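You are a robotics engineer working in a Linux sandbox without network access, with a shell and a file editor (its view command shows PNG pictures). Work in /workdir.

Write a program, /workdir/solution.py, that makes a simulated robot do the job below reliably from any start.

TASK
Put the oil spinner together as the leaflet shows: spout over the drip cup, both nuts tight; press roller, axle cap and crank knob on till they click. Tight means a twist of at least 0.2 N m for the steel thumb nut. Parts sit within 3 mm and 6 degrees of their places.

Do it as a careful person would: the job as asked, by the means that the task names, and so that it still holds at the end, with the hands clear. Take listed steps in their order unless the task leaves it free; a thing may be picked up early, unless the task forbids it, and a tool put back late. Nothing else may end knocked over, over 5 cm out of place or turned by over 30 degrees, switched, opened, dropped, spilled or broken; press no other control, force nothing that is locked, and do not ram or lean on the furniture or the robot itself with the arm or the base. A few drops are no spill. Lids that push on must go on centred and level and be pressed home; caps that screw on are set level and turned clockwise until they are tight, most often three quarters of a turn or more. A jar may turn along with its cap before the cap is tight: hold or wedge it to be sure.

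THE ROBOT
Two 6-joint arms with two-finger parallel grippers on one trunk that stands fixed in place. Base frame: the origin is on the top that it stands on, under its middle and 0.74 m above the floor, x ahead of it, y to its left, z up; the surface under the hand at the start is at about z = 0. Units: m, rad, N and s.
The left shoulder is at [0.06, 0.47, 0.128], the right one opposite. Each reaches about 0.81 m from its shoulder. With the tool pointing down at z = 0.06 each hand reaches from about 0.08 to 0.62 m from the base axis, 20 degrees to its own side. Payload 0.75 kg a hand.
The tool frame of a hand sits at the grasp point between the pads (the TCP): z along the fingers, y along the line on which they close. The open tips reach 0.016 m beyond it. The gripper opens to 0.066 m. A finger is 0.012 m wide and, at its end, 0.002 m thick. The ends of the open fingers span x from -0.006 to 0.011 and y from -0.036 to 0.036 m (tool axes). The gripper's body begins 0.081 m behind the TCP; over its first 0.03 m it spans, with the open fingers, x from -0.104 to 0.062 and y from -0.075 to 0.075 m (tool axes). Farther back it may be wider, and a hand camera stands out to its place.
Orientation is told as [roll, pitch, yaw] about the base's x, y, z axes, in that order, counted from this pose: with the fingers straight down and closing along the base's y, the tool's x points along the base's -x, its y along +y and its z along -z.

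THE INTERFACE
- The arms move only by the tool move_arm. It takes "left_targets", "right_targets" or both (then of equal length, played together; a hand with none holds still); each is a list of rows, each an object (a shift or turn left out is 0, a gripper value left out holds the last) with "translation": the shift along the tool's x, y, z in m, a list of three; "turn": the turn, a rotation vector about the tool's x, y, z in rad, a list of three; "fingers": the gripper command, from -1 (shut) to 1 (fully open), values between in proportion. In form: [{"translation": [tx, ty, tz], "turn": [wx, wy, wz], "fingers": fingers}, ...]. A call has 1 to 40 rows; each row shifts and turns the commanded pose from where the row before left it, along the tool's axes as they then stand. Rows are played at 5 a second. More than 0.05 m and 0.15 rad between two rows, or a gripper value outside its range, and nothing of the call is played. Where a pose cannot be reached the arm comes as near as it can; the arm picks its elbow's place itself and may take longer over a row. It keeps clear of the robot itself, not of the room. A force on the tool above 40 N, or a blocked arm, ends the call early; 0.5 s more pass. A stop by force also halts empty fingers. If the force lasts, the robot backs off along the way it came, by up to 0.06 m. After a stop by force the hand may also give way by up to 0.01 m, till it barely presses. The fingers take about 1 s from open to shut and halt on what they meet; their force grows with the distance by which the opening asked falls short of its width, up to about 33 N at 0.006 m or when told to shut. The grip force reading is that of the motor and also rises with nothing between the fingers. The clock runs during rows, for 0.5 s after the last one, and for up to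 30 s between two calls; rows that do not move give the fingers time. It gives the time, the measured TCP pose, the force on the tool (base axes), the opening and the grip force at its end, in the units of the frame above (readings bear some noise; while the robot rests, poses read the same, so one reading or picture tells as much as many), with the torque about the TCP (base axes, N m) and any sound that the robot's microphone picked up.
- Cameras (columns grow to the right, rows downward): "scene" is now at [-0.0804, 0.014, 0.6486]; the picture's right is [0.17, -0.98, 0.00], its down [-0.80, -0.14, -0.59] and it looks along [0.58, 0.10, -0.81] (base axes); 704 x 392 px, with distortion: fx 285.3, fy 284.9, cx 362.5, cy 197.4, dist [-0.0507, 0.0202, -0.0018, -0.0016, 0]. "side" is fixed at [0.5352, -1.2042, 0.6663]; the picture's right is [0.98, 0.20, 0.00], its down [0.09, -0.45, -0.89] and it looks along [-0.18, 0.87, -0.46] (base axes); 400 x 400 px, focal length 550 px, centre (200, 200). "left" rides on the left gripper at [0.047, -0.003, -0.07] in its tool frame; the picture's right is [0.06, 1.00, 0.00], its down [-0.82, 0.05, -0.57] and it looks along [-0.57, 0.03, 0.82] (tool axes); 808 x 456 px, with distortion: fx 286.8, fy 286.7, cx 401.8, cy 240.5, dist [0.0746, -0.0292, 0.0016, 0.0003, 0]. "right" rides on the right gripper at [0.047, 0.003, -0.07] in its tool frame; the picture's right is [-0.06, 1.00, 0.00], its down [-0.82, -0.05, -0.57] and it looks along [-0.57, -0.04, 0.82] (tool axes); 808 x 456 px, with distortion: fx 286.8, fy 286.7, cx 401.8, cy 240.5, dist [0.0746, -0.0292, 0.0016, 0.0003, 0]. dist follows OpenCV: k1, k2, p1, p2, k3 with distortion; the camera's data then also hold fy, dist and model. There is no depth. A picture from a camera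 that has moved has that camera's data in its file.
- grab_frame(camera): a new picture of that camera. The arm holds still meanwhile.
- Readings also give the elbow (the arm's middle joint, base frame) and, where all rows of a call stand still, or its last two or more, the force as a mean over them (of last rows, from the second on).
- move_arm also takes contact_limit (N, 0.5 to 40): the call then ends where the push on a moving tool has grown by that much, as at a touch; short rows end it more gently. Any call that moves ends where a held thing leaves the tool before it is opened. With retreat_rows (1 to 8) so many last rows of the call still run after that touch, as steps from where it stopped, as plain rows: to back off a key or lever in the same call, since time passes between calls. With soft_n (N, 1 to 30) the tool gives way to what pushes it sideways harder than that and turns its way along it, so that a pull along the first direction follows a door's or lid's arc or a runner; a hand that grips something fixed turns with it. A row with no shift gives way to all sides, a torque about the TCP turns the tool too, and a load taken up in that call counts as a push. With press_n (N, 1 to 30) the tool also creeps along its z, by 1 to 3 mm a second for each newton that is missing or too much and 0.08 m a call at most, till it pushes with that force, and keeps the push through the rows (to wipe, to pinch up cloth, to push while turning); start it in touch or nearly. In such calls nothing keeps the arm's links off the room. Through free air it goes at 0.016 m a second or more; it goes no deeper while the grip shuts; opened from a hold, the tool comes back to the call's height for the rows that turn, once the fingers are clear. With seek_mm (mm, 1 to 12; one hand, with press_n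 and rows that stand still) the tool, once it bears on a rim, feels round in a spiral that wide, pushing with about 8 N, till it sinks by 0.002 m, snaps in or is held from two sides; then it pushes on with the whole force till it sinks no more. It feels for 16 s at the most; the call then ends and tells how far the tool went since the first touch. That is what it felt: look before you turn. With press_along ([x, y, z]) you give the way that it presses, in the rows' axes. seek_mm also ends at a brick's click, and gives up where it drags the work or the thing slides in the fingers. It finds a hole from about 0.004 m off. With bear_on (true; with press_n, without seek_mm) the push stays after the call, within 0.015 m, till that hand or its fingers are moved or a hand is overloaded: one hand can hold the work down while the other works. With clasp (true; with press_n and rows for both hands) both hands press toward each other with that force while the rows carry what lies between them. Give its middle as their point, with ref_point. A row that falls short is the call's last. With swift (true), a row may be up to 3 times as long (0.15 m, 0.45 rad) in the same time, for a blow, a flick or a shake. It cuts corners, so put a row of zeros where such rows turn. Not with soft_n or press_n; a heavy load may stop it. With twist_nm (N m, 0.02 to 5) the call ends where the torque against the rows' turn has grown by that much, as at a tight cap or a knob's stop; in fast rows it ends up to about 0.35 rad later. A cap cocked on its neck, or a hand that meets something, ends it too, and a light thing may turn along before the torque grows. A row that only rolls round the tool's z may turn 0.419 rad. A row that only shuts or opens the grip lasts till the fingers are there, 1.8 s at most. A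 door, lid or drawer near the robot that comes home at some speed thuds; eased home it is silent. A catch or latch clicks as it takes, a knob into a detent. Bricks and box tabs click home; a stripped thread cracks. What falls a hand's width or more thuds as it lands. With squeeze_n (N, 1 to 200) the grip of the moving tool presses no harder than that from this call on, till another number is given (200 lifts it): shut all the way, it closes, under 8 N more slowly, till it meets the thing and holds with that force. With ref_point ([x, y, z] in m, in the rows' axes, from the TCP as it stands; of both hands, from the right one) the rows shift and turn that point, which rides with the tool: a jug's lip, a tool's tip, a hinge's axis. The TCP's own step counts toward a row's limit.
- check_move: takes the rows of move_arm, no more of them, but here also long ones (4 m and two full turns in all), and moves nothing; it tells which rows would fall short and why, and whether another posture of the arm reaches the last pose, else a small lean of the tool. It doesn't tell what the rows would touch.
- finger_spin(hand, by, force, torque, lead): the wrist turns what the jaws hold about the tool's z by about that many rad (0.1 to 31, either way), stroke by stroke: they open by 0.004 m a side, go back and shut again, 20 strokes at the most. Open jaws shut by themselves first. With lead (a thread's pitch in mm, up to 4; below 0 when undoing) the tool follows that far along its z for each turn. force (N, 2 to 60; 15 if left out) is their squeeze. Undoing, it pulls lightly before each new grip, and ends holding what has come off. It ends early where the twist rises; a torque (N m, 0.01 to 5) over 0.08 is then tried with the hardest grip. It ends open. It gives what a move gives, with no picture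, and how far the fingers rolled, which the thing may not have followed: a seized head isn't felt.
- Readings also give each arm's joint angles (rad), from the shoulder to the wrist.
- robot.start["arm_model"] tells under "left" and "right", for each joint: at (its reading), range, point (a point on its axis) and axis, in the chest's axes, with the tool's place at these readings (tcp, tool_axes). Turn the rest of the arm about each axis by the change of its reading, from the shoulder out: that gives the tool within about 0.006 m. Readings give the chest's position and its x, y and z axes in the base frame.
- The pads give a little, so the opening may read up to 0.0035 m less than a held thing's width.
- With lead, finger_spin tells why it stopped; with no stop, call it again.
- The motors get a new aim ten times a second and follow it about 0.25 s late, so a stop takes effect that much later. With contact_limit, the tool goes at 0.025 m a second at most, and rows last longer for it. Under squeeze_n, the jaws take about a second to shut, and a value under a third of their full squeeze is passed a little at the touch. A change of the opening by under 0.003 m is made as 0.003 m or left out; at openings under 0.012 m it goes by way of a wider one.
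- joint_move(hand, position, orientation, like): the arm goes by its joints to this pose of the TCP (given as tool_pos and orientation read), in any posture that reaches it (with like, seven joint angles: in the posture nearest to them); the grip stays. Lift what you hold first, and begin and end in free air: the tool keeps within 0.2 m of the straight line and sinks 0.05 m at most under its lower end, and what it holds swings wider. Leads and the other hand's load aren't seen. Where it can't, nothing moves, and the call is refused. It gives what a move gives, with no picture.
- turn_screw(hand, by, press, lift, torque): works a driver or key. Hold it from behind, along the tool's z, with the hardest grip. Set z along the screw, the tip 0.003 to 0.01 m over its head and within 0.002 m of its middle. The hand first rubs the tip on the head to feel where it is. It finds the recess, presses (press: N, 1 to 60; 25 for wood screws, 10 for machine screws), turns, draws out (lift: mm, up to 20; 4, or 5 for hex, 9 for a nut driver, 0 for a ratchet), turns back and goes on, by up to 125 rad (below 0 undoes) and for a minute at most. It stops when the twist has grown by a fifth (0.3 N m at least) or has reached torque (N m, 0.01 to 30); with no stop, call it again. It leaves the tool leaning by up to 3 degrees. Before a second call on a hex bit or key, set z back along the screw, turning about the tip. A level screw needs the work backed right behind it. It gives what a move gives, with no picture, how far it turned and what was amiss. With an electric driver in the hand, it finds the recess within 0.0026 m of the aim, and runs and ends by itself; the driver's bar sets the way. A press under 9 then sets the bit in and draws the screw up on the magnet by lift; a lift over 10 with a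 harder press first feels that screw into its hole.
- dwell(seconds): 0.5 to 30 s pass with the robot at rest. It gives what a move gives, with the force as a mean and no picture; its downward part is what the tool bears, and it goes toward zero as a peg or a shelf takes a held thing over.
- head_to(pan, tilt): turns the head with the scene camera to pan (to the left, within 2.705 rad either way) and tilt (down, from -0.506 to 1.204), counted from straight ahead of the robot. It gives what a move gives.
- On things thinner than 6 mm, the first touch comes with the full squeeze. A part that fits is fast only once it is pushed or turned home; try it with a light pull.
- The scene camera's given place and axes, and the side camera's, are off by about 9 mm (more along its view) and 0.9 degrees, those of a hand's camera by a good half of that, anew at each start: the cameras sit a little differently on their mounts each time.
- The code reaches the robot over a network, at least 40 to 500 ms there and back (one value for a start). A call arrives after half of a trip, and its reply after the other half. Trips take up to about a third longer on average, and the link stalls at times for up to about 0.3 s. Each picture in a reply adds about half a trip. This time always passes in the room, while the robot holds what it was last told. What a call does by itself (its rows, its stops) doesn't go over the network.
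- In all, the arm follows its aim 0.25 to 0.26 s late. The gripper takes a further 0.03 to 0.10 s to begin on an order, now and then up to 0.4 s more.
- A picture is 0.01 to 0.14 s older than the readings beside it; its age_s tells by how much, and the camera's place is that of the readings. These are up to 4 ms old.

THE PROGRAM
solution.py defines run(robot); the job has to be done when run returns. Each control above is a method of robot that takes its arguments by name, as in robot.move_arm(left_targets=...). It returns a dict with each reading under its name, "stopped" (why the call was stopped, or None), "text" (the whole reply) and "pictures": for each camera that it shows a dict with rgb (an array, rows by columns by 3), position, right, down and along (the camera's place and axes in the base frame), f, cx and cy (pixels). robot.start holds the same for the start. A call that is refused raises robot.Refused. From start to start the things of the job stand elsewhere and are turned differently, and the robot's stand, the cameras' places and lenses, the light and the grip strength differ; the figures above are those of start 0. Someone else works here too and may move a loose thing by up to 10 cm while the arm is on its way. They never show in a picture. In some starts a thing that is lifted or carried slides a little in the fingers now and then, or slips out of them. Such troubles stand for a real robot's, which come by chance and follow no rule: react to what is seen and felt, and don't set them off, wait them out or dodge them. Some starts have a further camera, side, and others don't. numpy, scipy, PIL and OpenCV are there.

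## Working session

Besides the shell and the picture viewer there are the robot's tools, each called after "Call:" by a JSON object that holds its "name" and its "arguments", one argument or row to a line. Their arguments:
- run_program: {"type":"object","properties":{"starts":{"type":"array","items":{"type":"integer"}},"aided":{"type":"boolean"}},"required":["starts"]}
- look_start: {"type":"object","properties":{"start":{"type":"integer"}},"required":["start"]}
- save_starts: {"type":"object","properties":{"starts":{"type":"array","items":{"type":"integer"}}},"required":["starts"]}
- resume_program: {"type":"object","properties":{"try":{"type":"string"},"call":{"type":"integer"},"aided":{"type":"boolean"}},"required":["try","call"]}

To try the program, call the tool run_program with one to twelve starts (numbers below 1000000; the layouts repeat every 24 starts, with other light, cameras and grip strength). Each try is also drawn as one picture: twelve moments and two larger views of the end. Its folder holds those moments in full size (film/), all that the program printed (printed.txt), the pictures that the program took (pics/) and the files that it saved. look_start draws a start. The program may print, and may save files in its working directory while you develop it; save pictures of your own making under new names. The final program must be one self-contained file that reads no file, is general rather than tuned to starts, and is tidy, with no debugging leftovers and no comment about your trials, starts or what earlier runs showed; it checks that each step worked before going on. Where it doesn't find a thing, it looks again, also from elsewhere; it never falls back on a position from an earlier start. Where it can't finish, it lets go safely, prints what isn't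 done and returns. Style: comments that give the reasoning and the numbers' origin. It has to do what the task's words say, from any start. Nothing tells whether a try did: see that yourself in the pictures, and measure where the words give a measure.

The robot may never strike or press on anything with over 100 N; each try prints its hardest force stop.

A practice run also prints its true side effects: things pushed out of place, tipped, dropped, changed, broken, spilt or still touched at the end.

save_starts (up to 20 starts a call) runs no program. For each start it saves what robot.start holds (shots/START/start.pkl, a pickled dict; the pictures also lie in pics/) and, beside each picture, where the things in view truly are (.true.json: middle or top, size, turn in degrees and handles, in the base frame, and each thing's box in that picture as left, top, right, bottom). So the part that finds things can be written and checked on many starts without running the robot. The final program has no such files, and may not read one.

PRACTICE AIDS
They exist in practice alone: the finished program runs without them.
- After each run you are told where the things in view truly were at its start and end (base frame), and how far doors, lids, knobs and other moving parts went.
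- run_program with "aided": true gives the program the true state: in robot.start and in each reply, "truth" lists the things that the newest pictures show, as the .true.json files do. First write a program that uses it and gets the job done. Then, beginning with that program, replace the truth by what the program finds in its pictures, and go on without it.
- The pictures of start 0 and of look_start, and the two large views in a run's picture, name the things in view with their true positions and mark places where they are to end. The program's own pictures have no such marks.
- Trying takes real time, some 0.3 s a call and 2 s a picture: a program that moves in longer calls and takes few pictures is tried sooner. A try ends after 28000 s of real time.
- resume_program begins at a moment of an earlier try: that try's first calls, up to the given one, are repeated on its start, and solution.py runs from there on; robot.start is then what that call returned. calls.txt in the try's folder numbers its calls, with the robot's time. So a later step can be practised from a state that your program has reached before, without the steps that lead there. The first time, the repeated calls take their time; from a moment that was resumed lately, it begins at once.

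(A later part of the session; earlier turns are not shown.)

```bash
cd /workdir && cat src/h_job.py | head -330
```

```text
# ---------------------------------------------------------------- the job

@dataclass(eq=False)
class Step:
    """One part's place. Heights are those of its foot, in mm, in the host's frame (the base's if there is none)."""

    part: Part
    x: float
    y: float
    seat: float          # where it comes to rest
    mouth: float         # where it first needs to be centred
    clear: float         # where it is well above what it goes onto
    host: Part = None
    clicks: bool = False

    @property
    def depth(self):
        return (self.mouth - self.seat) * MM

    @property
    def lift(self):
        return (self.clear - self.seat) * MM


STEPS = [
    Step(BUSH, 0, 0, 66, 101, 121),
    Step(CUP, 0, CUP_RING, 14, 18, 75),
    Step(DRUM, 0, 0, 50, 76, 118),
    Step(BASKET, 0, 0, 76, 101, 145),
    Step(LID, 0, 0, 48.5, 96, 115, BASKET),
    Step(SLEEVE, -POST, 0, 108, 168, 188),
    Step(SLEEVE, POST, 0, 108, 168, 188),
    Step(BAR, 0, 0, 148, 172, 191),
    Step(NUT, -POST, 0, 165.4, 168, 188),
    Step(NUT, POST, 0, 165.4, 168, 188),
    Step(WHEEL, AXLE, 0, 10, 41, 58, BAR),
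    Step(ROLLER, 0, 0, 11, 24, 43, BAR, clicks=True),
    Step(CAP, AXLE, 0, 33, 41, 59, BAR, clicks=True),
    Step(KNOB, CRANK, 0, 11, 25, 45, WHEEL, clicks=True)]

HOVER = 3.5 * MM    # over a pin while the part is centred; heights are known to about 1.5 mm
NEARLY_DOWN = 6.5 * MM    # the arm trails its aim by up to 5 mm; a part that is let go falls the rest
PITCH, BAR_TOP = 1.25 * MM, 158 * MM    # of the studs' thread; where the nuts end
# Twists in N m: of a nut that meets the bar, of a tight one, at which the pads slip on it, and the most to give it.
SNUG, TIGHT, SLIPPING, FIRM = 0.12, 0.21, 0.26, 0.28
WRIST_FRICTION = 0.05                   # N m; what the last joint reads while it turns a loose nut
INSET = 3 * MM                          # from the tool's axis to the middle of the pads
ATTEMPTS = 7


@dataclass(eq=False)
class Load:
    """A part in the fingers. Frames are in the tool's frame."""

    part: Part
    pose: np.ndarray
    shown: np.ndarray = None    # the pose that fits its picture best, which is off a little but shows any slip
    support: float = 0.0        # of that fit
    view: View = None           # that picture


def slides_of(part):
    """The ways in which the part may move between the pads, in their frame."""
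    if part is DRUM:    # a thin, curved wall also rolls and swivels
        roll, lean, swivel, z = grid(span(-4, 4, 1) * DEG, span(-6, 6, 3) * DEG, span(-7, 7, 1) * DEG, span(-2, 10, 1.5) * MM)
        return shift(z=z) @ spin(X, roll) @ spin(Y, lean) @ spin(Z, swivel)
    most = 51 if part.radius < 20 * MM else 30    # a small part may be cocked by a pin that it has landed on
    lean, x, z = grid(span(-most, most, 3) * DEG, span(-4.5, 4.5, 1.5) * MM, span(-3, 11, 1) * MM)
    return shift(x, 0, z) @ spin(Y, lean)


def likeliest_aim(misses, sight):
    """Where to try a part next, given the places (x, y, height over the pin) where it has landed on its pin.

    It goes on from within about 1.2 mm. From within 3 mm it sinks onto the pin's taper, the deeper the nearer.
    The first aim is least sure along the camera's line of sight.
    """
    steps = span(-6, 6, 0.25) * MM
    places = np.column_stack(grid(steps, steps))
    apart = length(places[:, None] - misses[:, :2])
    tops = misses[:, Z] + 1.2 * np.clip(3 * MM - apart, 0, 2 * MM)
    stray = len(misses) * tops.var(1) / (0.7 * MM) ** 2 + (tops.mean(1) / (1.5 * MM)) ** 2
    odds = ((1 - 0.8 * np.exp(-(apart / (1.2 * MM)) ** 4)).prod(1) * (1 + stray / 5) ** -3
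            / (1 + (length(places - 0.35 * np.outer(places @ sight, sight)) / (2 * MM)) ** 2) ** 2)
    return places[cv2.GaussianBlur(odds.reshape(len(steps), -1), (0, 0), 3).argmax()]


class Job(Bench):
    def __init__(self, robot):
        super().__init__(robot)
        self.failed = []        # tool poses at which something went wrong

    def seat_of(self, step, fitted=None):
        """The part's frame when fitted, in the base's frame."""
        host = next((thing.pose for thing in fitted or self.fitted if thing.part is step.host), EYE)
        return host @ shift(step.x * MM, step.y * MM, step.seat * MM)

    def nearest(self, things, step, seat):
        return min((thing for thing in things if thing.part is step.part), default=None,
                   key=lambda thing: length(thing.middle - (self.base @ seat)[:3, 3]))

    # ------------------------------------------------------------ measuring

    def measure_grip(self, arm, view):
        """Notes how the part sits in the fingers just after they have shut on it.

        One picture tells the lean of a small part badly, so that is taken over from how it stood on the table.
        The drum's thin wall rights itself between the pads, but the drum is large enough to show its lean.
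        """
        held = arm.held
        pad, expected = view.tool @ shift(*pad_of(held.part)), view.tool @ held.pose
        if held.part is DRUM:
            pose = view.best_motion(DRUM.body, expected, pad @ slides_of(DRUM) @ inv(pad))
            found = fit([view], DRUM.body, pose, (2, 1, 5, 0.5, 1, 1), reach=4, expected=expected, pivot=pad)
        else:
            found = fit([view], held.part.body, expected, (0.2, 0.3, 0.5, 1.5, 0.7, 0.5), reach=9, pivot=pad)
        free = fit([view], held.part.body, found.pose, (3, 6, 3, 3, 1, 3), reach=4, pivot=pad)
        note("grip", held.part.name, found.support, found.count, step_of(inv(pad) @ found.pose @ inv(expected) @ pad) / np.repeat([DEG, MM], 3),
             "free", free.support, step_of(inv(pad) @ free.pose @ inv(found.pose) @ pad) / np.repeat([DEG, MM], 3))
        show(view, [(held.part.body, found.pose)])
        held.pose, held.shown = inv(view.tool) @ found.pose, inv(view.tool) @ free.pose
        held.support, held.view = free.support, view

    def track_load(self, arm, view):
        """Brings the held part's pose up to date if it has slid in the fingers; gives the angle that it turned."""
        held, body = arm.held, arm.held.part.body
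        if arm.has_lost_load:
            raise Mishap(f"the {held.part.name} has left the fingers")
        pad, before = view.tool @ shift(*pad_of(held.part)), view.tool @ held.shown
        now = fit([view], body, before, (3, 6, 3, 3, 1, 3), reach=6, pivot=pad)
        if now.support < 0.8 * held.support:
            slid = view.best_motion(body, before, pad @ slides_of(held.part) @ inv(pad))
            other = fit([view], body, slid, (3, 3, 3, 2, 1, 2), reach=4, pivot=pad)
            note("   wide", now.support, other.support, step_of(inv(pad) @ other.pose @ inv(before) @ pad) / np.repeat([DEG, MM], 3))
            now = other if other.support > now.support + 0.12 else now
        points, pixels, normals = view.outline(body, before)
        moved = ((view.project(apply(inv(view.pose) @ now.pose @ inv(before), points)) - pixels) * normals).sum(1)
        # The fit also wanders as light and background change. So the edges that it says have moved are asked.
        gaps, strengths = held.view.edges_near(pixels, normals, 2)
        telling = (abs(moved) > 1.5) & (strengths > 0.3)
        stayed, went = (view.has_edge(pixels + (gaps + way)[:, None] * normals, normals)[telling].sum() for way in (0, moved))
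        note("slip?", held.part.name, now.support, np.sqrt(np.mean(moved ** 2)), step_of(inv(pad) @ now.pose @ inv(before) @ pad) / np.repeat([DEG, MM], 3), arm.opening / MM, "votes", len(points), telling.sum(), stayed, went)
        if telling.mean() < 0.3 or went < 1.5 * stayed + 0.05 * len(points):
            return 0.0
        note("SLIPPED")
        slide = inv(view.tool) @ now.pose @ inv(held.shown)
        held.pose, held.shown, held.support, held.view = slide @ held.pose, slide @ held.shown, now.support, view
        return length(step_of(slide)[:3])

    def measure_wheel(self):
        """The wheel turns freely, so its crank pin is looked for anew."""
        wheel = next(thing for thing in self.fitted if thing.part is WHEEL)
        for _ in range(3):
            seen, others = Thing(WHEEL, self.base @ wheel.pose), self.around(wheel)
            orient(seen, [self.look_closely(seen, WHEEL.mark, EYE[None], others)], others)
            note("wheel", seen.oriented, step_of(inv(self.base @ wheel.pose) @ seen.pose) / np.repeat([DEG, MM], 3))
            wheel.pose = wheel.pose @ spin(Z, yaw_of(inv(self.base @ wheel.pose) @ seen.pose))
            if seen.oriented:
                break

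    def sight_fitted(self, view, step):
        """The latest fitted part as the view shows it: in its seat or higher up its pin. And how much higher."""
        thing = self.fitted[-1]
        self.track_base([view], Body())
        seat, others = self.base @ thing.pose, Body().joined(self.things(thing))
        higher = view.best_motion(step.part.body, seat, shift(z=span(0, step.depth + 10 * MM, 0.5 * MM)), others)
        found, other = (fit([view], step.part.body, pose, (1, 1, 0.01, 0.7, 0.7, 1.5), others, reach=4) for pose in (seat, higher))
        note("   heights", found.support, other.support, (inv(seat) @ found.pose)[Z, 3] / MM, (inv(seat) @ other.pose)[Z, 3] / MM)
        found = other if other.support > found.support + 0.08 else found    # it was felt to go down
        foot = np.zeros((1, 3))
        if step.part is CUP:    # no pin holds it upright, so one side may stand on the ring
            rim, foot = seat @ shift(z=CUP.height), ring(CUP.radius, 0, 12)[0]
            found = max((fit([view], CUP.body, shift(*start) @ seat, (6, 6, 0.01, 2, 2, 2), others, reach, seat, rim)
                         for start in ring(1.5 * MM, 0, 6)[0] for reach in (3, 9)), key=lambda found: found.support)
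        seen = Thing(step.part, found.pose, thing.merit * merit_of(view, step.part, found, others, LENIENT))
        note("seated", step.part.name, seen.merit, found.support, found.count, step_of(inv(seat) @ found.pose) / np.repeat([DEG, MM], 3))
        show(view, [(step.part.body, found.pose), (self.assembly(thing), self.base)])
        return seen, apply(inv(seat) @ found.pose, foot)[:, Z].max()

    # ------------------------------------------------------------ taking and putting down

    def take(self, thing, move, lift):
        arm, part = move.arm, thing.part
        self.approach(arm, thing.pose @ move.grasp, lift, open_for(part))
        self.measure(thing, arm.look())
        arm.glide(thing.pose @ move.grasp)
        self.measure(thing, arm.look())
        if length(arm.settle(thing.pose @ move.grasp, pad_of(part), 1.5 * MM)) > 4.5 * MM:
            raise Mishap(f"the hand does not get to the {part.name}")
        arm.grip(0, squeeze_n=part.squeeze)
        note("gripped", part.name, arm.opening / MM, arm.reading("finger_force"))
        if not max(part.width / 2, part.width - 4) < arm.opening / MM < part.width + 2:
            raise Mishap(f"the fingers did not shut on the {part.name}")
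        grip = inv(arm.pose) @ thing.pose
        self.loose.remove(thing)
        arm.held, arm.moves = Load(part, shift(y=-apply(grip @ move.grasp, pad_of(part))[Y]) @ grip), 0
        self.measure_grip(arm, arm.look())
        arm.withdraw()

    def let_go(self, arm):
        arm.grip(open_for(arm.held.part))
        arm.held, arm.moves = None, 0
        arm.withdraw()

    def shed(self, arm):
        """Lets go, just above the table, of a part that sits too askew to be stood up. It will be looked for."""
        part, grip = arm.held.part, DOWNWARD @ arm.held.pose
        lowest = min(apply(grip, part.body.cloud)[:, Z].min(), apply(DOWNWARD, hand_corners(0)[0])[:, Z].min())
        grasps = spin(Z, HEADINGS[:, None]) @ shift(*-apply(grip, part.centre)[:2], 2 * MM - lowest) @ DOWNWARD
        router = Router([arm], part, grasps, np.ones(grasps.shape[:2], bool), self.failed, 3 * MM)
        stop, grasp, price = router.cheapest_of(router.spots(self.room(), [UPRIGHT]))
        if not np.isfinite(price):
            raise Mishap(f"no place to put the {part.name} down")
        self.approach(arm, stop.pose @ grasp, stop.lift)
        arm.glide(stop.pose @ grasp, 0.3, free=False)
        self.lose(part, stop.pose[:3, 3])
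        self.let_go(arm)

    def set_down(self, arm, target=None):
        """Puts the held part on the table, at the target or wherever it suits."""
        part, router = arm.held.part, Router.for_held(arm, self.failed)
        stop, grasp, price = router.cheapest_of([router.stop(target, self.room())] if target is not None else [])
        if not np.isfinite(price):
            stop, grasp, price = router.cheapest_of(router.spots(self.room(), part.rests))
        if not np.isfinite(price):
            self.shed(arm)
            raise Mishap(f"the {part.name} could not be stood up")
        pose = stop.pose @ grasp @ arm.held.pose
        self.approach(arm, pose @ inv(arm.held.pose), stop.lift)
        self.track_load(arm, arm.look())
        arm.glide(shift(z=4 * MM) @ pose @ inv(arm.held.pose))
        arm.glide(shift(z=-1.5 * MM) @ pose @ inv(arm.held.pose), 0.2, free=False)
        self.loose.append(Thing(part, pose))
        self.let_go(arm)
        self.measure(self.loose[-1], arm.look())
        return self.loose[-1]

    def bring(self, thing, step):
        """Gets the thing into a hand that can fit it; gives the last move."""
        for _ in range(4):
            if not thing.oriented:
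                self.inspect(thing)
            room, router = self.room(thing), Router.for_loose(self.arms, thing, self.failed)
            seat = self.base @ self.seat_of(step)
            aside, rise = length((thing.pose - seat)[:2, 3]), (thing.pose - seat)[Z, 3]
            lift = max(lift_for(step.part), step.lift - rise) if aside < 5 * MM else None
            start = router.stop(thing.pose, room.above(thing.bottom), lift)
            move = router.first_move(start, self.goal_for(router, step, room, seat), direct=not thing.askew)
            if move is None:
                break
            note("move", thing.part.name, move.arm.side, move.final, np.arctan2(-(thing.pose @ move.grasp)[Z, X], -(thing.pose @ move.grasp)[Z, Z]) / DEG)
            self.take(thing, move, start.lift)
            if move.final:
                return move
            thing = self.set_down(move.arm, move.target)
        raise Mishap(f"no grip takes the {thing.part.name} to its place")

    def goal_for(self, router, step, room, seat):
        """The router's stop at the step's place."""
        extra = self.wrench_prices(router.grasps[0], room, seat)[:, None] if step.part is NUT else 0.0
        return router.stop(seat, room, step.lift, extra)

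    def wrench_prices(self, grasps, room, seat):
        """For each arm and grasp of a nut, a price for the strokes that it takes. An upright hand only has to roll."""
        tilts = np.arctan2(-grasps[:, Z, X], -grasps[:, Z, Z]).round(6)
        arcs = np.array([[-np.diff(free_arc(arm, room, seat, grasp, open_for(NUT)))[0] if 0 <= tilt < 50 * DEG else 0.0
                          for grasp, tilt in zip(grasps, tilts)] for arm in self.arms])
        prices = 40 / (arcs + 0.01) + 25 * (tilts != 0)
        return np.where(arcs > 0.7, prices - prices.min(), np.inf)

    def make_way(self):
        """Moves to free places those parts that the growing spinner would box in before their turn comes."""
        fitted, waiting = [], list(self.loose)
        for step in STEPS:
            seat = self.seat_of(step, fitted)
            thing = self.nearest(waiting, step, seat)
            if thing:
                waiting.remove(thing)
                spinner = [(BASE, self.base)] + [(other.part.body, self.base @ other.pose) for other in fitted]
                router = Router.for_loose(self.arms, thing, self.failed)
                later = self.room(things=spinner + [(other.part.body, other.pose) for other in waiting])
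                price = router.cheapest_of([router.stop(thing.pose, later)])[2]
                note("later", thing.part.name, price)
                if price > 4 and router.cheapest_of([router.stop(thing.pose, self.room(thing))])[2] < price - 1:
                    if not thing.oriented and thing.lean:
                        self.inspect(thing)
                    start = router.stop(thing.pose, self.room(thing))
                    goal = router.stop(self.base @ seat, self.room(things=spinner + self.things(thing)[1:]), step.lift)
                    move = router.first_move(start, goal, direct=False)
                    if move:
                        self.take(thing, move, start.lift)
                        waiting.append(self.set_down(move.arm, move.target))
                        waiting[-1].oriented = thing.oriented
            fitted.append(Thing(step.part, seat))

    # ------------------------------------------------------------ fitting

    def mount(self, arm, step, heading):
        """Centres the held part over its place and lowers it there."""
        held, part, drift = arm.held, step.part, np.zeros(2)

        def seat():
            return shift(*drift) @ self.base @ self.seat_of(step) @ spin(Z, heading)

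        def tool_at(height, aside=(0, 0)):
            return seat() @ shift(*aside, height) @ inv(held.pose)

        def place():
            return (inv(seat()) @ arm.pose @ held.pose)[:3, 3]

        def height():
            return place()[Z]

        def measure():
            """Whether the hand's camera makes out the base past the part.

            What is left of the arm's errors shows as a drift of the spinner round the seat, and is allowed for.
            """
            view = arm.look()
            if self.track_load(arm, view) > 8 * DEG:    # more than the way in was planned for
                raise Mishap(f"the {part.name} has turned in the fingers")
            screen = Body().joined([(part.body, view.tool @ held.pose)])
            seen = self.track_base([view], screen)
            pivot = self.base @ self.seat_of(step)
            near = fit([view], self.assembly(), self.base, (0.01, 0.01, 0.2, 1.5, 1.5, 1), screen, pivot=pivot)
            drift[:] = (near.pose @ self.seat_of(step) - pivot)[:2, 3] * (near.support > 0.4)
            note("   drift", near.support, near.count, (near.pose @ self.seat_of(step) - pivot)[:3, 3] / MM)
            show(view, [(part.body, view.tool @ held.pose), (self.assembly(), near.pose)])
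            note("   off", step_of(inv(seat()) @ view.tool @ held.pose) / np.repeat([DEG, MM], 3))
            return seen
```

```bash
cd /workdir && cat src/h_job.py | tail -n +331; cat src/i_run.py; cat dev/z_note.py dev/z_job.py dev/mk.sh dev/st.sh
```

```text
        self.approach(arm, tool_at(0), step.lift)
        if not measure() and self.spot_base():
            raise Mishap("the base has been moved")
        # Aiming 9 mm down the pin presses with some 10 N if the part lands on top, which its grip still bears.
        # A part that has gone on trails that aim by up to 2.5 mm; one that has not stays on the pin's taper.
        entered = max(step.depth - 5.5 * MM, min(step.depth, 4 * MM))
        aside, misses = (0, 0), []
        for _ in range(10):
            arm.glide(tool_at(step.depth + 2 * HOVER, aside), 0.3)    # a long way down may overshoot by 6 mm
            measure()
            miss = arm.settle(tool_at(step.depth + HOVER, aside), held.pose[:3, 3], 0.7 * MM, (2 if part.is_round else 0.3) * DEG)
            note("settled", length(miss[:2]) / MM, (height() - step.depth) / MM)
            if length(miss[:2]) > 1.3 * MM:    # it has sunk onto the pin on its way
                note("RESETTLE")
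                continue
            arm.glide(tool_at(max(step.depth - 9 * MM, -2 * MM), aside), 0.15, free=False)
            note("in", (height() - step.depth) / MM, step_of(inv(seat()) @ arm.pose @ held.pose) / np.repeat([DEG, MM], 3), arm.reading("contact_force"))
            if entered < height() < step.depth - 2.5 * MM:    # on the taper, or only trailing: the same push tells
                aside = place()[:2]
                arm.glide(tool_at(height() - 8 * MM, aside), 0.15, free=False)
                note("in2", (height() - step.depth) / MM, step_of(inv(seat()) @ arm.pose @ held.pose) / np.repeat([DEG, MM], 3), arm.reading("contact_force"))
            if height() < entered:
                break
            note("BLOCKED")
            misses.append(place() - (0, 0, step.depth))
            arm.glide(tool_at(step.depth + 3 * HOVER, aside), 0.3)
            aside = likeliest_aim(np.array(misses), unit((inv(seat()) @ arm.pose)[:2, X]))
        else:
            raise Mishap(f"the {part.name} does not go onto its pin")
        if step.depth > 8 * MM:
            arm.glide(tool_at(0, aside), 0.2, free=False)
            note("down", step_of(inv(seat()) @ arm.pose @ held.pose) / np.repeat([DEG, MM], 3), arm.reading("contact_force"))
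        # A part that binds on its pins is worked down by small moves to all sides.
        for way in np.arange(8) * 135 * DEG:
            if part is not DRUM and height() > (NEARLY_DOWN - MM if step.clicks else 3 * MM):
                lean = step_of(inv(seat()) @ arm.pose @ held.pose)[:3]
                wish = nudge(np.r_[-lean, 2 * MM * np.cos(way), 2 * MM * np.sin(way), -2 * MM])
                arm.glide(seat() @ shift(*aside) @ wish @ inv(held.pose), 0.3, free=False)
                note("JIGGLE", way / DEG, step_of(inv(seat()) @ arm.pose @ held.pose) / np.repeat([DEG, MM], 3), arm.reading("contact_force"))
        # The fork leaves the spout two degrees either way, and holds it 13 mm up if it lands on a prong.
        for turn in np.array([3, -3, 6, -6, 9, -9]) * DEG:
            if part is DRUM and height() > NEARLY_DOWN:
                note("FORK", turn / DEG)
                arm.glide(tool_at(18 * MM), 0.3, free=False)
                heading = turn
                arm.glide(tool_at(18 * MM), 0.2, free=False)
                arm.glide(tool_at(0), 0.2, free=False)
        if height() > NEARLY_DOWN:
            raise Mishap(f"the {part.name} does not go all the way down")
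        if step.clicks:
            self.press(arm, tool_at(0, aside))

    def press(self, arm, home):
        """Aims deeper and deeper below the home pose until the part clicks; the wrist is kept from giving way."""
        wish = home
        while "snap" not in self.link.heard:
            if arm.reading("contact_force")[Z] > 34 or (home - wish)[Z, 3] > 60 * MM or self.link.reply["stopped"]:
                raise Mishap(f"the {arm.held.part.name} does not click")
            righting = nudge(np.r_[0.5 * step_of(home @ inv(arm.pose))[:3], 0, 0, -4 * MM])
            wish = about(apply(wish @ arm.held.pose, (0, 0, 0)), righting) @ wish
            arm.drive(arm.solve(wish)[0], free=False)
            note("press", (home - wish)[Z, 3] / MM, step_of(inv(home @ arm.held.pose) @ arm.pose @ arm.held.pose) / np.repeat([DEG, MM], 3), arm.reading("contact_force"))
        arm.drive(arm.solve(home)[0], free=False)

    def tighten(self, step, arm=None, grasp=None):
        """Screws the latest nut down in strokes: the one that the arm has just set on, or one let go half way."""
        nut, opening = self.fitted[-1], open_for(NUT)
        room, seat = self.room(nut), self.base @ self.seat_of(step)
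        if arm is None:
            grasps = grasps_of(NUT, TILTS)[0][0]
            number, tilt = divmod(self.wrench_prices(grasps, room, seat).argmin(), len(grasps))
            arm, grasp = self.arms[number], grasps[tilt]
        upright = grasp[Z, Z] < -0.999
        high, low = free_arc(arm, room, seat, grasp, opening)
        if high - low < 0.65:
            raise Mishap("there is no room to turn the nut")

        def hand(heading, rise=0.0, inset=0.0):
            return self.base @ nut.pose @ spin(Z, heading) @ shift(z=rise) @ grasp @ shift(-inset)

        def heading():
            return low - 0.2 + (yaw_of(inv(self.base @ nut.pose) @ arm.pose @ inv(grasp)) - low + 0.2) % (2 * np.pi)

        def swing(end, rate, rise=0.0, inset=0.0):
            start = heading()
            path = arm.solve(hand(start + eased(int(abs(end - start) / rate) + 2) * (end - start), rise, inset))[0]
            if upright and not rise:    # only the last joint has to move
                path = np.c_[np.tile(arm.angles[:5], (len(path), 1)), path[:, 5]]
            return path

        def turns_left():
            return (nut.pose[Z, 3] - BAR_TOP) / PITCH

        def twist():
            """Only the torque about the tool's own axis is free of the other joints' friction."""
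            axis = arm.pose[:3, Z]
            return (-axis @ arm.reading("wrist_torque") - WRIST_FRICTION) / -axis[Z]

        def give_way():
            """The nut centres the shut fingers. If that pulls the hand aside, the base is not where it was thought."""
            aside = (inv(hand(heading())) @ arm.pose)[Y, 3]
            self.base = shift(*0.6 * aside * arm.pose[:2, Y]) @ self.base

        def sight_nut():
            """The strokes of a tilted hand can drag the base along."""
            view, others = arm.look(), Body().joined(self.things(nut))
            seen = weigh(view, Thing(NUT, self.base @ nut.pose), others, 3, height=1)
            note("   nut", seen.merit, (seen.pose - self.base @ nut.pose)[:3, 3] / MM)
            if seen.merit < 0.7 * CONVINCING:
                raise Mishap("the nut is not to be seen on its stud")
            self.base = shift(*0.7 * (seen.pose - self.base @ nut.pose)[:2, 3]) @ self.base

        def regrip(room_needed, inset=0.0):
            arm.grip(opening)
            if heading() - low < room_needed and upright:
                arm.drive(swing(high, 0.4))
            elif heading() - low < room_needed:
                arm.drive(np.vstack([arm.straight(hand(heading(), 18 * MM)), swing(high, 0.13, 18 * MM)]))
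                sight_nut()
                arm.glide(hand(high), 0.3)
            for _ in range(3):
                miss = arm.settle(hand(min(heading(), high), inset=inset), pad_of(NUT), 0.7 * MM, 4 * DEG)
                if length(miss) < 3 * MM:
                    break
            else:
                raise Mishap("the hand does not get to the nut")
            arm.grip(0)
            note("   regrip", miss / MM, arm.opening / MM, arm.reading("wrist_torque"))
            if abs(arm.opening / MM - NUT.width) > 3:
                nut.merit /= 2    # it now takes a clearer picture to believe that it is there
                raise Mishap("the fingers did not shut on the nut")
            give_way()

        def stroke(turn, rise=0.0):
            """Whether the nut has met resistance."""
            start = heading()
            path = swing(max(start - turn, low), 0.4 if upright and turn > 1 and not rise else 0.12, rise)
            stopped = arm.drive(path, free=False, twist_nm=SNUG)["stopped"]
            nut.pose[Z, 3] = max(nut.pose[Z, 3] - (start - heading()) / (2 * np.pi) * PITCH, BAR_TOP)
            note("stroke", start - heading(), turns_left(), (stopped or "")[:50], twist(), arm.reading("wrist_torque"), arm.reading("contact_force"),
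                 step_of(inv(hand(heading())) @ arm.pose) / np.repeat([DEG, MM], 3), arm.opening / MM)
            give_way()
            return bool(stopped) or twist() > SNUG

        def wring():
            """Turns on in small steps, over one of the nut's twelve flats at most; gives the greatest twist.

            The pads slip at 0.26 N m or more, and then the nut rolls along them. So it is held in their middle.
            A tilted hand feels the twist badly, but it does feel a corner of the nut push the pads 0.7 mm apart.
            """
            regrip(0.6, INSET)
            start, most, widths = heading(), 0.0, [arm.opening]
            for turn in span(0.075, 0.6, 0.075):
                stopped = arm.drive(swing(start - turn, 0.1, inset=INSET), free=False)["stopped"]
                note("   wring", start - heading(), twist(), arm.reading("wrist_torque"), arm.reading("contact_force"), step_of(inv(hand(heading(), inset=INSET)) @ arm.pose)[3:] / MM, arm.opening / MM)
                if stopped or arm.opening < widths[0] - 2 * MM:
                    break
                widths.append(arm.opening)
                if min(np.ptp(widths), np.diff(widths).clip(0).sum()) > 0.6 * MM:
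                    return max(most, SLIPPING)
                slipping, most = twist() < most + 0.01, max(twist(), most)
                if most > FIRM or (slipping and most > TIGHT + 0.03):
                    break
            return most

        if arm.held:
            arm.held = None
            stroke(3.0, -3 * MM)    # pressing lightly, for the thread to catch
        else:
            self.approach(arm, hand(high), step.lift, opening)
            sight_nut()
            arm.glide(hand(high), 0.3)
            regrip(0)
        # The last third of a turn is made in short strokes. The thread may have caught up to two turns late.
        wrings = []
        for _ in range(int(turns_left() * 2 * np.pi / (high - low)) + 40):
            if heading() - low < 0.3:
                regrip(0.3)
            if stroke(max((turns_left() - 0.35) * 2 * np.pi, 0.5)):
                for _ in range(2 if turns_left() < 1 else 0):
                    wrings.append(wring())
                    if wrings[-1] > FIRM or sum(most > TIGHT for most in wrings) > 1:
                        arm.grip(opening)
                        arm.withdraw()
                        return self.follow_base()    # the twist may have turned it
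                regrip(0.6)
        raise Mishap("the nut does not get tight")

    def place(self, step):
        """Fetches the step's part and puts it in its place; a nut is screwed down, too."""
        self.recount()
        if step.host is WHEEL:
            self.measure_wheel()
        part, seat = step.part, self.base @ self.seat_of(step)
        thing = self.nearest(self.loose, step, self.seat_of(step))
        if thing is None:
            raise Mishap(f"the {part.name} is nowhere to be seen")
        aside, rise = length((thing.pose - seat)[:2, 3]), (thing.pose - seat)[Z, 3]
        if part is NUT and aside < 6 * MM and -10 * MM < rise < 1.5 * MM and lean_of(thing.pose) < 10 * DEG:
            self.loose.remove(thing)    # it is on its thread after all, and must not be pulled at
            self.fitted.append(Thing(part, shift(z=rise) @ self.seat_of(step)))
            return self.tighten(step)
        move = self.bring(thing, step)
        arm, heading = move.arm, 0.0
        wrench = spin(Z, -yaw_of(move.grasp @ DOWNWARD)) @ move.grasp
        if part is NUT:
            heading = free_arc(arm, self.room(), seat, wrench, open_for(NUT))[0] - yaw_of(move.grasp @ DOWNWARD)
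        elif part.is_round:
            router = Router.for_held(arm, self.failed)
            _, grasp, price = router.cheapest_of([router.stop(seat, self.room(), step.lift)])
            if not np.isfinite(price):
                raise Mishap(f"the {part.name} cannot be fitted with this grip")
            heading = yaw_of(grasp @ arm.held.pose)
        self.link.heard = ""
        try:
            self.mount(arm, step, heading)
        except Mishap:
            if arm.errand and arm.has_lost_load:    # it may have dropped onto its pin; the check will tell
                self.fitted.append(Thing(part, self.seat_of(step)))
            raise
        self.fitted.append(Thing(part, self.seat_of(step)))
        if part is NUT:    # its twist is proof enough that it sits
            self.tighten(step, arm, wrench)
        else:
            self.let_go(arm)
            self.check(step, arm.look())

    def check(self, step, view=None):
        """Makes sure that the part sits in its place; else it counts as a loose one again."""
        thing, sights = self.fitted[-1], []
        for attempt in range(3):
            if attempt == 1:
                self.follow_base()
            placed = Thing(step.part, self.base @ thing.pose)
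            view = view or self.look_closely(placed, step.part.body, EYE[None], self.around(thing))
            sights.append(self.sight_fitted(view, step))
            seen, rise = sights[-1]
            if seen.merit > 0.8 * CONVINCING and rise < 3.5 * MM:    # heights are seen to about 2.5 mm
                break
            view = None
        else:
            note("NOT SEATED")
            self.fitted.pop()
            seen, rise = max(sights, key=lambda sight: sight[0].merit)
            if seen.merit > CONVINCING:
                self.loose.append(seen)
            self.lose(step.part, seen.middle)
            raise Mishap(f"the {step.part.name} does not sit in its place")
        if step.part is DRUM:
            view = self.look_closely(placed, DRUM.mark, EYE[None], self.around(thing))
            orient(placed, [view], self.around(thing))
            note("drum yaw", placed.oriented, step_of(inv(self.base @ thing.pose) @ placed.pose) / np.repeat([DEG, MM], 3))
            if placed.oriented and abs(yaw_of(inv(self.base) @ placed.pose)) > 12 * DEG:    # beside the fork
                self.fitted.pop()
                self.loose.append(placed)
                raise Mishap("the spout is not over the cup")

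    def do(self, step):
        """Does the step, or what is left of it."""
        if len(self.fitted) > STEPS.index(step):
            self.check(step)
            if step.part is NUT:
                self.tighten(step)
            elif step.clicks and "snap" not in self.link.heard:
                self.loose.append(Thing(step.part, self.base @ self.fitted.pop().pose))
        if len(self.fitted) == STEPS.index(step):
            self.place(step)

    # ------------------------------------------------------------ when things go wrong

    def recount(self):
        """Searches for the parts that are neither fitted nor known to lie somewhere."""
        missing = [step.part for step in STEPS]
        for thing in self.loose + self.fitted:
            missing.remove(thing.part)
        if missing:
            self.search(missing)

    def clear_hands(self):
        """Gets both hands empty and up in the free air."""
        for arm in self.arms:
            if arm.has_lost_load:
                self.lose(arm.held.part, arm.pose[:3, 3])
                arm.held = None
            if arm.errand:
                self.failed.append(arm.errand[0])
                if not arm.held:
                    arm.grip(min(max(arm.opening + 2 * PLAY, 40 * MM), FULL_OPENING))
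                arm.withdraw(free=False)
            if arm.held:
                thing = self.set_down(arm)
                thing.oriented = thing.part.mark is None
        if self.base is not None:
            self.go_home()

    def persist(self, action, *arguments):
        """Whether the action has worked in the end. After a mishap it begins anew with clear hands."""
        for attempt in range(ATTEMPTS):
            try:
                if attempt:
                    self.clear_hands()
                if attempt and self.head is not None:
                    self.follow_base()
                action(*arguments)
                return True
            except (Mishap, ValueError, LookupError) as trouble:    # the last two from a picture that shows nothing
                print(f"Trouble: {trouble}.")
                note("MISHAP", trouble, "" if isinstance(trouble, Mishap) else traceback.format_exc())
        return False

def run(robot):
    job, left = Job(robot), list(STEPS)
    if job.persist(job.survey, [step.part for step in STEPS]):
        job.persist(job.make_way)
        while left and job.persist(job.do, left[0]):
            left.pop(0)
    if not job.persist(job.clear_hands):
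        print("Not done: the hands could not be brought clear.")
    if left:
        print("Not done:", ", ".join(step.part.name for step in left) + ".")
    else:
        print("The oil spinner is put together.")
import pickle,time,traceback
np.set_printoptions(precision=2,suppress=True,linewidth=200)
LOGF=[]
def note(*a):
    if not LOGF: LOGF.append(open('log.txt','w'))
    print(*[f'{x:.2f}' if isinstance(x,(float,np.floating)) else x for x in a],flush=True,file=LOGF[0])
NAMES={'drip cup':CUP,'bearing bush':BUSH,'spinner drum':DRUM,'spinner basket':BASKET,'spinner lid':LID,'spacer sleeve':SLEEVE,'bridge bar':BAR,'hand wheel':WHEEL,'steel thumb nut':NUT,'drive roller':ROLLER,'axle cap':CAP,'crank knob':KNOB}
def layout(ts):
    things=[];base=leaf=None
    for t in ts:
        P=shift(*t['centre'][:2])@spin(Z,t['yaw']*DEG)
        if t['name']=='spinner base': base=P@shift(y=0.041)
        elif 'leaflet' in t['name']: leaf=P@spin(Z,90*DEG)@shift(-0.0965)
        elif t['name'] in NAMES:
            p=NAMES[t['name']]
            if p is DRUM: P=P@shift(y=0.013)
            things.append(Thing(p,P@p.resting(LYING if p is KNOB else UPRIGHT)))
    return base,leaf,things

import sys as _sys,types as _types
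if __name__ not in _sys.modules or _sys.modules[__name__].__dict__ is not globals():
    class _M(_types.ModuleType):
        def __getattr__(s,n): return globals()[n]
    _sys.modules[__name__]=_M(__name__)
SETTLELOG=4
import os
WATCH=[None];SHOWN=[0];CALLS=[0];JOB=[None]
def show(view,items,scale=1.5):
    im=cv2.resize(view.rgb.clip(0,255).astype(np.uint8)[...,::-1],None,fx=scale,fy=scale,interpolation=cv2.INTER_CUBIC)
    for k,(body,pose) in enumerate(items):
        others=Body().joined([it for j,it in enumerate(items) if j!=k])
        for p in view.outline(body,pose,others)[1]:
            u,v=np.round((p+0.5)*scale-0.5).astype(int);im[v,u]=[(0,0,255),(255,255,0),(255,0,255)][k%3]
    cv2.imwrite(f'v{CALLS[0]:04d}_{SHOWN[0]:03d}.jpg',im,[1,90]);note(f'      [v{CALLS[0]:04d}_{SHOWN[0]:03d}]');SHOWN[0]+=1
_init=View.__init__
def _keep(s,picture,opening=None): _init(s,picture,opening);s.picture=picture
View.__init__=_keep
def dump(tag,views,*rest):
    if not views: return
    light=[(v.picture,v.opening,v.pose,v.mount,v.tool) for v in views]
    rest=[[([p for p in NAMES.values() if p.body is b]+[None])[0:1]+[q] for b,q in r] if isinstance(r,list) and r and isinstance(r[0],tuple) else r for r in rest]
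    P(open(f'{tag}{CALLS[0]:04d}.pkl','wb')).dump((light,rest,JOB[0].link.robot.truth,JOB[0].base));note('dumped',tag,CALLS[0])
    for t in JOB[0].link.robot.truth.values():
        if NAMES.get(t['name']) is WATCH[0]: note('   TRUE',t['name'],np.array(t['centre'])/MM,'tilt',t['tilt'],t['foot_top_z'])
DICE=np.random.default_rng(int(time.time()));DROPPED=set()
class Spy:
    def __init__(s,robot): s.r=robot;s.start=robot.start;s.Refused=robot.Refused;s.truth={}
    def __getattr__(s,name):
        f=getattr(s.r,name)
        def g(**k):
            b=JOB[0];arm=b and name=='move_arm' and next((a for a in b.arms if a.held and a.side+'_targets' in k),None)
            lifting=arm and DROPAT[1]>1 and arm.errand and arm.moves==0 and arm.held.shown is not None and len(k[arm.side+'_targets'])>3
            if arm and (lifting or DROPAT[1]<=1 and not arm.errand and len(k[arm.side+'_targets'])>9) and arm.held.part.name in DROPS and len(b.fitted) not in DROPPED and b.head is not None:
                rows=k[arm.side+'_targets'];n=int(len(rows)*DICE.uniform(*DROPAT));DROPPED.add(len(b.fitted))
                if lifting:
                    up=(arm.pose[:3,:3].T@np.r_[DICE.normal(0,0.006,2),0.015]).tolist()
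                    rows=rows+[{'translation':up} for _ in range(6)];n=len(rows)-6+DICE.integers(-2,3)
                rows=rows[:n+3];rows[n]=dict(rows[n],fingers=min(1,(arm.opening+0.016)/0.033-1))
                f(**{arm.side+'_targets':rows});r=f(**{arm.side+'_targets':[{'fingers':-1}]});CALLS[0]+=2
                arm.aim=frame(Rotation.from_euler("xyz",r[arm.side+"_orientation"]).as_matrix(),r[arm.side+"_tool_pos"])@DOWNWARD
                r=s.r.joint_move(hand=arm.side,position=list(r[arm.side+"_tool_pos"]),orientation=list(r[arm.side+"_orientation"]));CALLS[0]+=1
                b.link.reply=r;note('   >> DROPPED',arm.held.part.name,n,arm.pose[:3,3]/MM,(inv(b.base)@arm.pose)[:3,3]/MM)
                return dict(r,stopped='dropped on purpose')
            r=f(**k);CALLS[0]+=1
            for i,t in enumerate(r.get('truth',[]) if name=='grab_frame' else []): s.truth[t['name'],sum(u['name']==t['name'] for u in r['truth'][:i])]=t
            s.last=r
            extra=[l for l in r['text'].split('\n') if l and 'joints allow' not in l and not l.startswith(('time_s','left_','right_','chest','head ','stops so far'))]
            if extra and name!='grab_frame': note('   >>',CALLS[0],name,' | '.join(extra).replace('; the commanded pose is now the measured one','')[:300])
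            b=JOB[0]
            if name=='grab_frame' and WATCH[0] and b:
                for t in r.get('truth',[]):
                    if t['name']=='spinner base': s.base=t
                for t in r.get('truth',[]):
                    if NAMES.get(t['name']) is WATCH[0] and hasattr(s,'base'):
                        B=shift(*s.base['centre'][:2])@spin(Z,s.base['yaw']*DEG)@shift(y=0.041)
                        c=apply(inv(B),t['centre']);txt=''
                        for a in b.arms:
                            if a.held:
                                e=apply(b.base,c)-apply(a.pose@a.held.pose,(0,0,a.held.part.height/2))
                                if length(e)<0.03: txt=f' inhand err {e/MM}'
                        if length(c[:2])<0.14 or txt: note('      T',c/MM,'tilt',t['tilt'],'yaw',t['yaw']-s.base['yaw'],t['foot_top_z'],'B',s.base['centre'][:2],s.base['yaw'],txt)
            return r
        return g
class P(pickle.Pickler):
    def persistent_id(s,o):
        if isinstance(o,type) and o.__name__ in ('Job','Arm','Link','Thing','Load'): return ('cls',o.__name__)
        if isinstance(o,Part): return ('part',o.name)
        if isinstance(o,Step): return ('step',STEPS.index(o))
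        if isinstance(o,Spy): return ('robot',0)
def save(b,k):
    P(open(f'state{k:02d}.pkl','wb')).dump(dict(k=k,calls=CALLS[0],job=b));note('==== step',k,'call',CALLS[0],'time',b.link.reply['time_s'],'cpu',time.process_time())
def restore(robot,f):
    class U(pickle.Unpickler):
        def persistent_load(s,i): return {'cls':lambda:globals()[i[1]],'part':lambda:{p.name:p for p in NAMES.values()}[i[1]],'step':lambda:STEPS[i[1]],'robot':lambda:robot}[i[0]]()
    st=U(open(f,'rb')).load();CALLS[0]=st['calls']
    return st['job'],st['k']
def run(robot):
    robot=Spy(robot)
    try:
        if RESUME:
            best=min(RESUME.split(','),key=lambda f:abs(restore(robot,f)[0].link.reply['time_s']-robot.start['time_s']));note(best)
            b,first=restore(robot,best);b.link.call('dwell',seconds=0.5);JOB[0]=b
        else:
            b=JOB[0]=Job(robot);first=0
            assert b.persist(b.survey,[s.part for s in STEPS]);note('surveyed',b.link.reply['time_s'],'cpu',time.process_time())
            b.persist(b.make_way)
        for k in range(first,LAST):
            save(b,k);WATCH[0]=STEPS[k].part
            assert b.persist(b.do,STEPS[k])
        save(b,LAST)
        b.persist(b.clear_hands);robot.grab_frame(camera='scene')
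    except Exception:
        note(traceback.format_exc());print(traceback.format_exc()[-300:])
#!/bin/bash
# mk.sh LAST [statefile] ; env DROPS="lid,drum" DROPAT="0.3,0.95"
cd /workdir; echo "LAST=$1;RESUME='$2';DROPS='$DROPS'.split(',');DROPAT=(${DROPAT:-0.3,0.95})" > /tmp/z_cfg.py; python build.py dev/z_note.py /tmp/z_cfg.py dev/z_job.py && python -c "import solution"
#!/bin/bash
# st.sh run step : the log of one step, shortened
awk -v s="$2" '/==== step/{p=($3==s)} p' runs/$1/log.txt | grep -v "^ *\[v0" | sed 's/ B \[[^]]*\] [-0-9.]* / /; s/  */ /g; s/\[ /[/g' | cut -c1-${3:-150}
```

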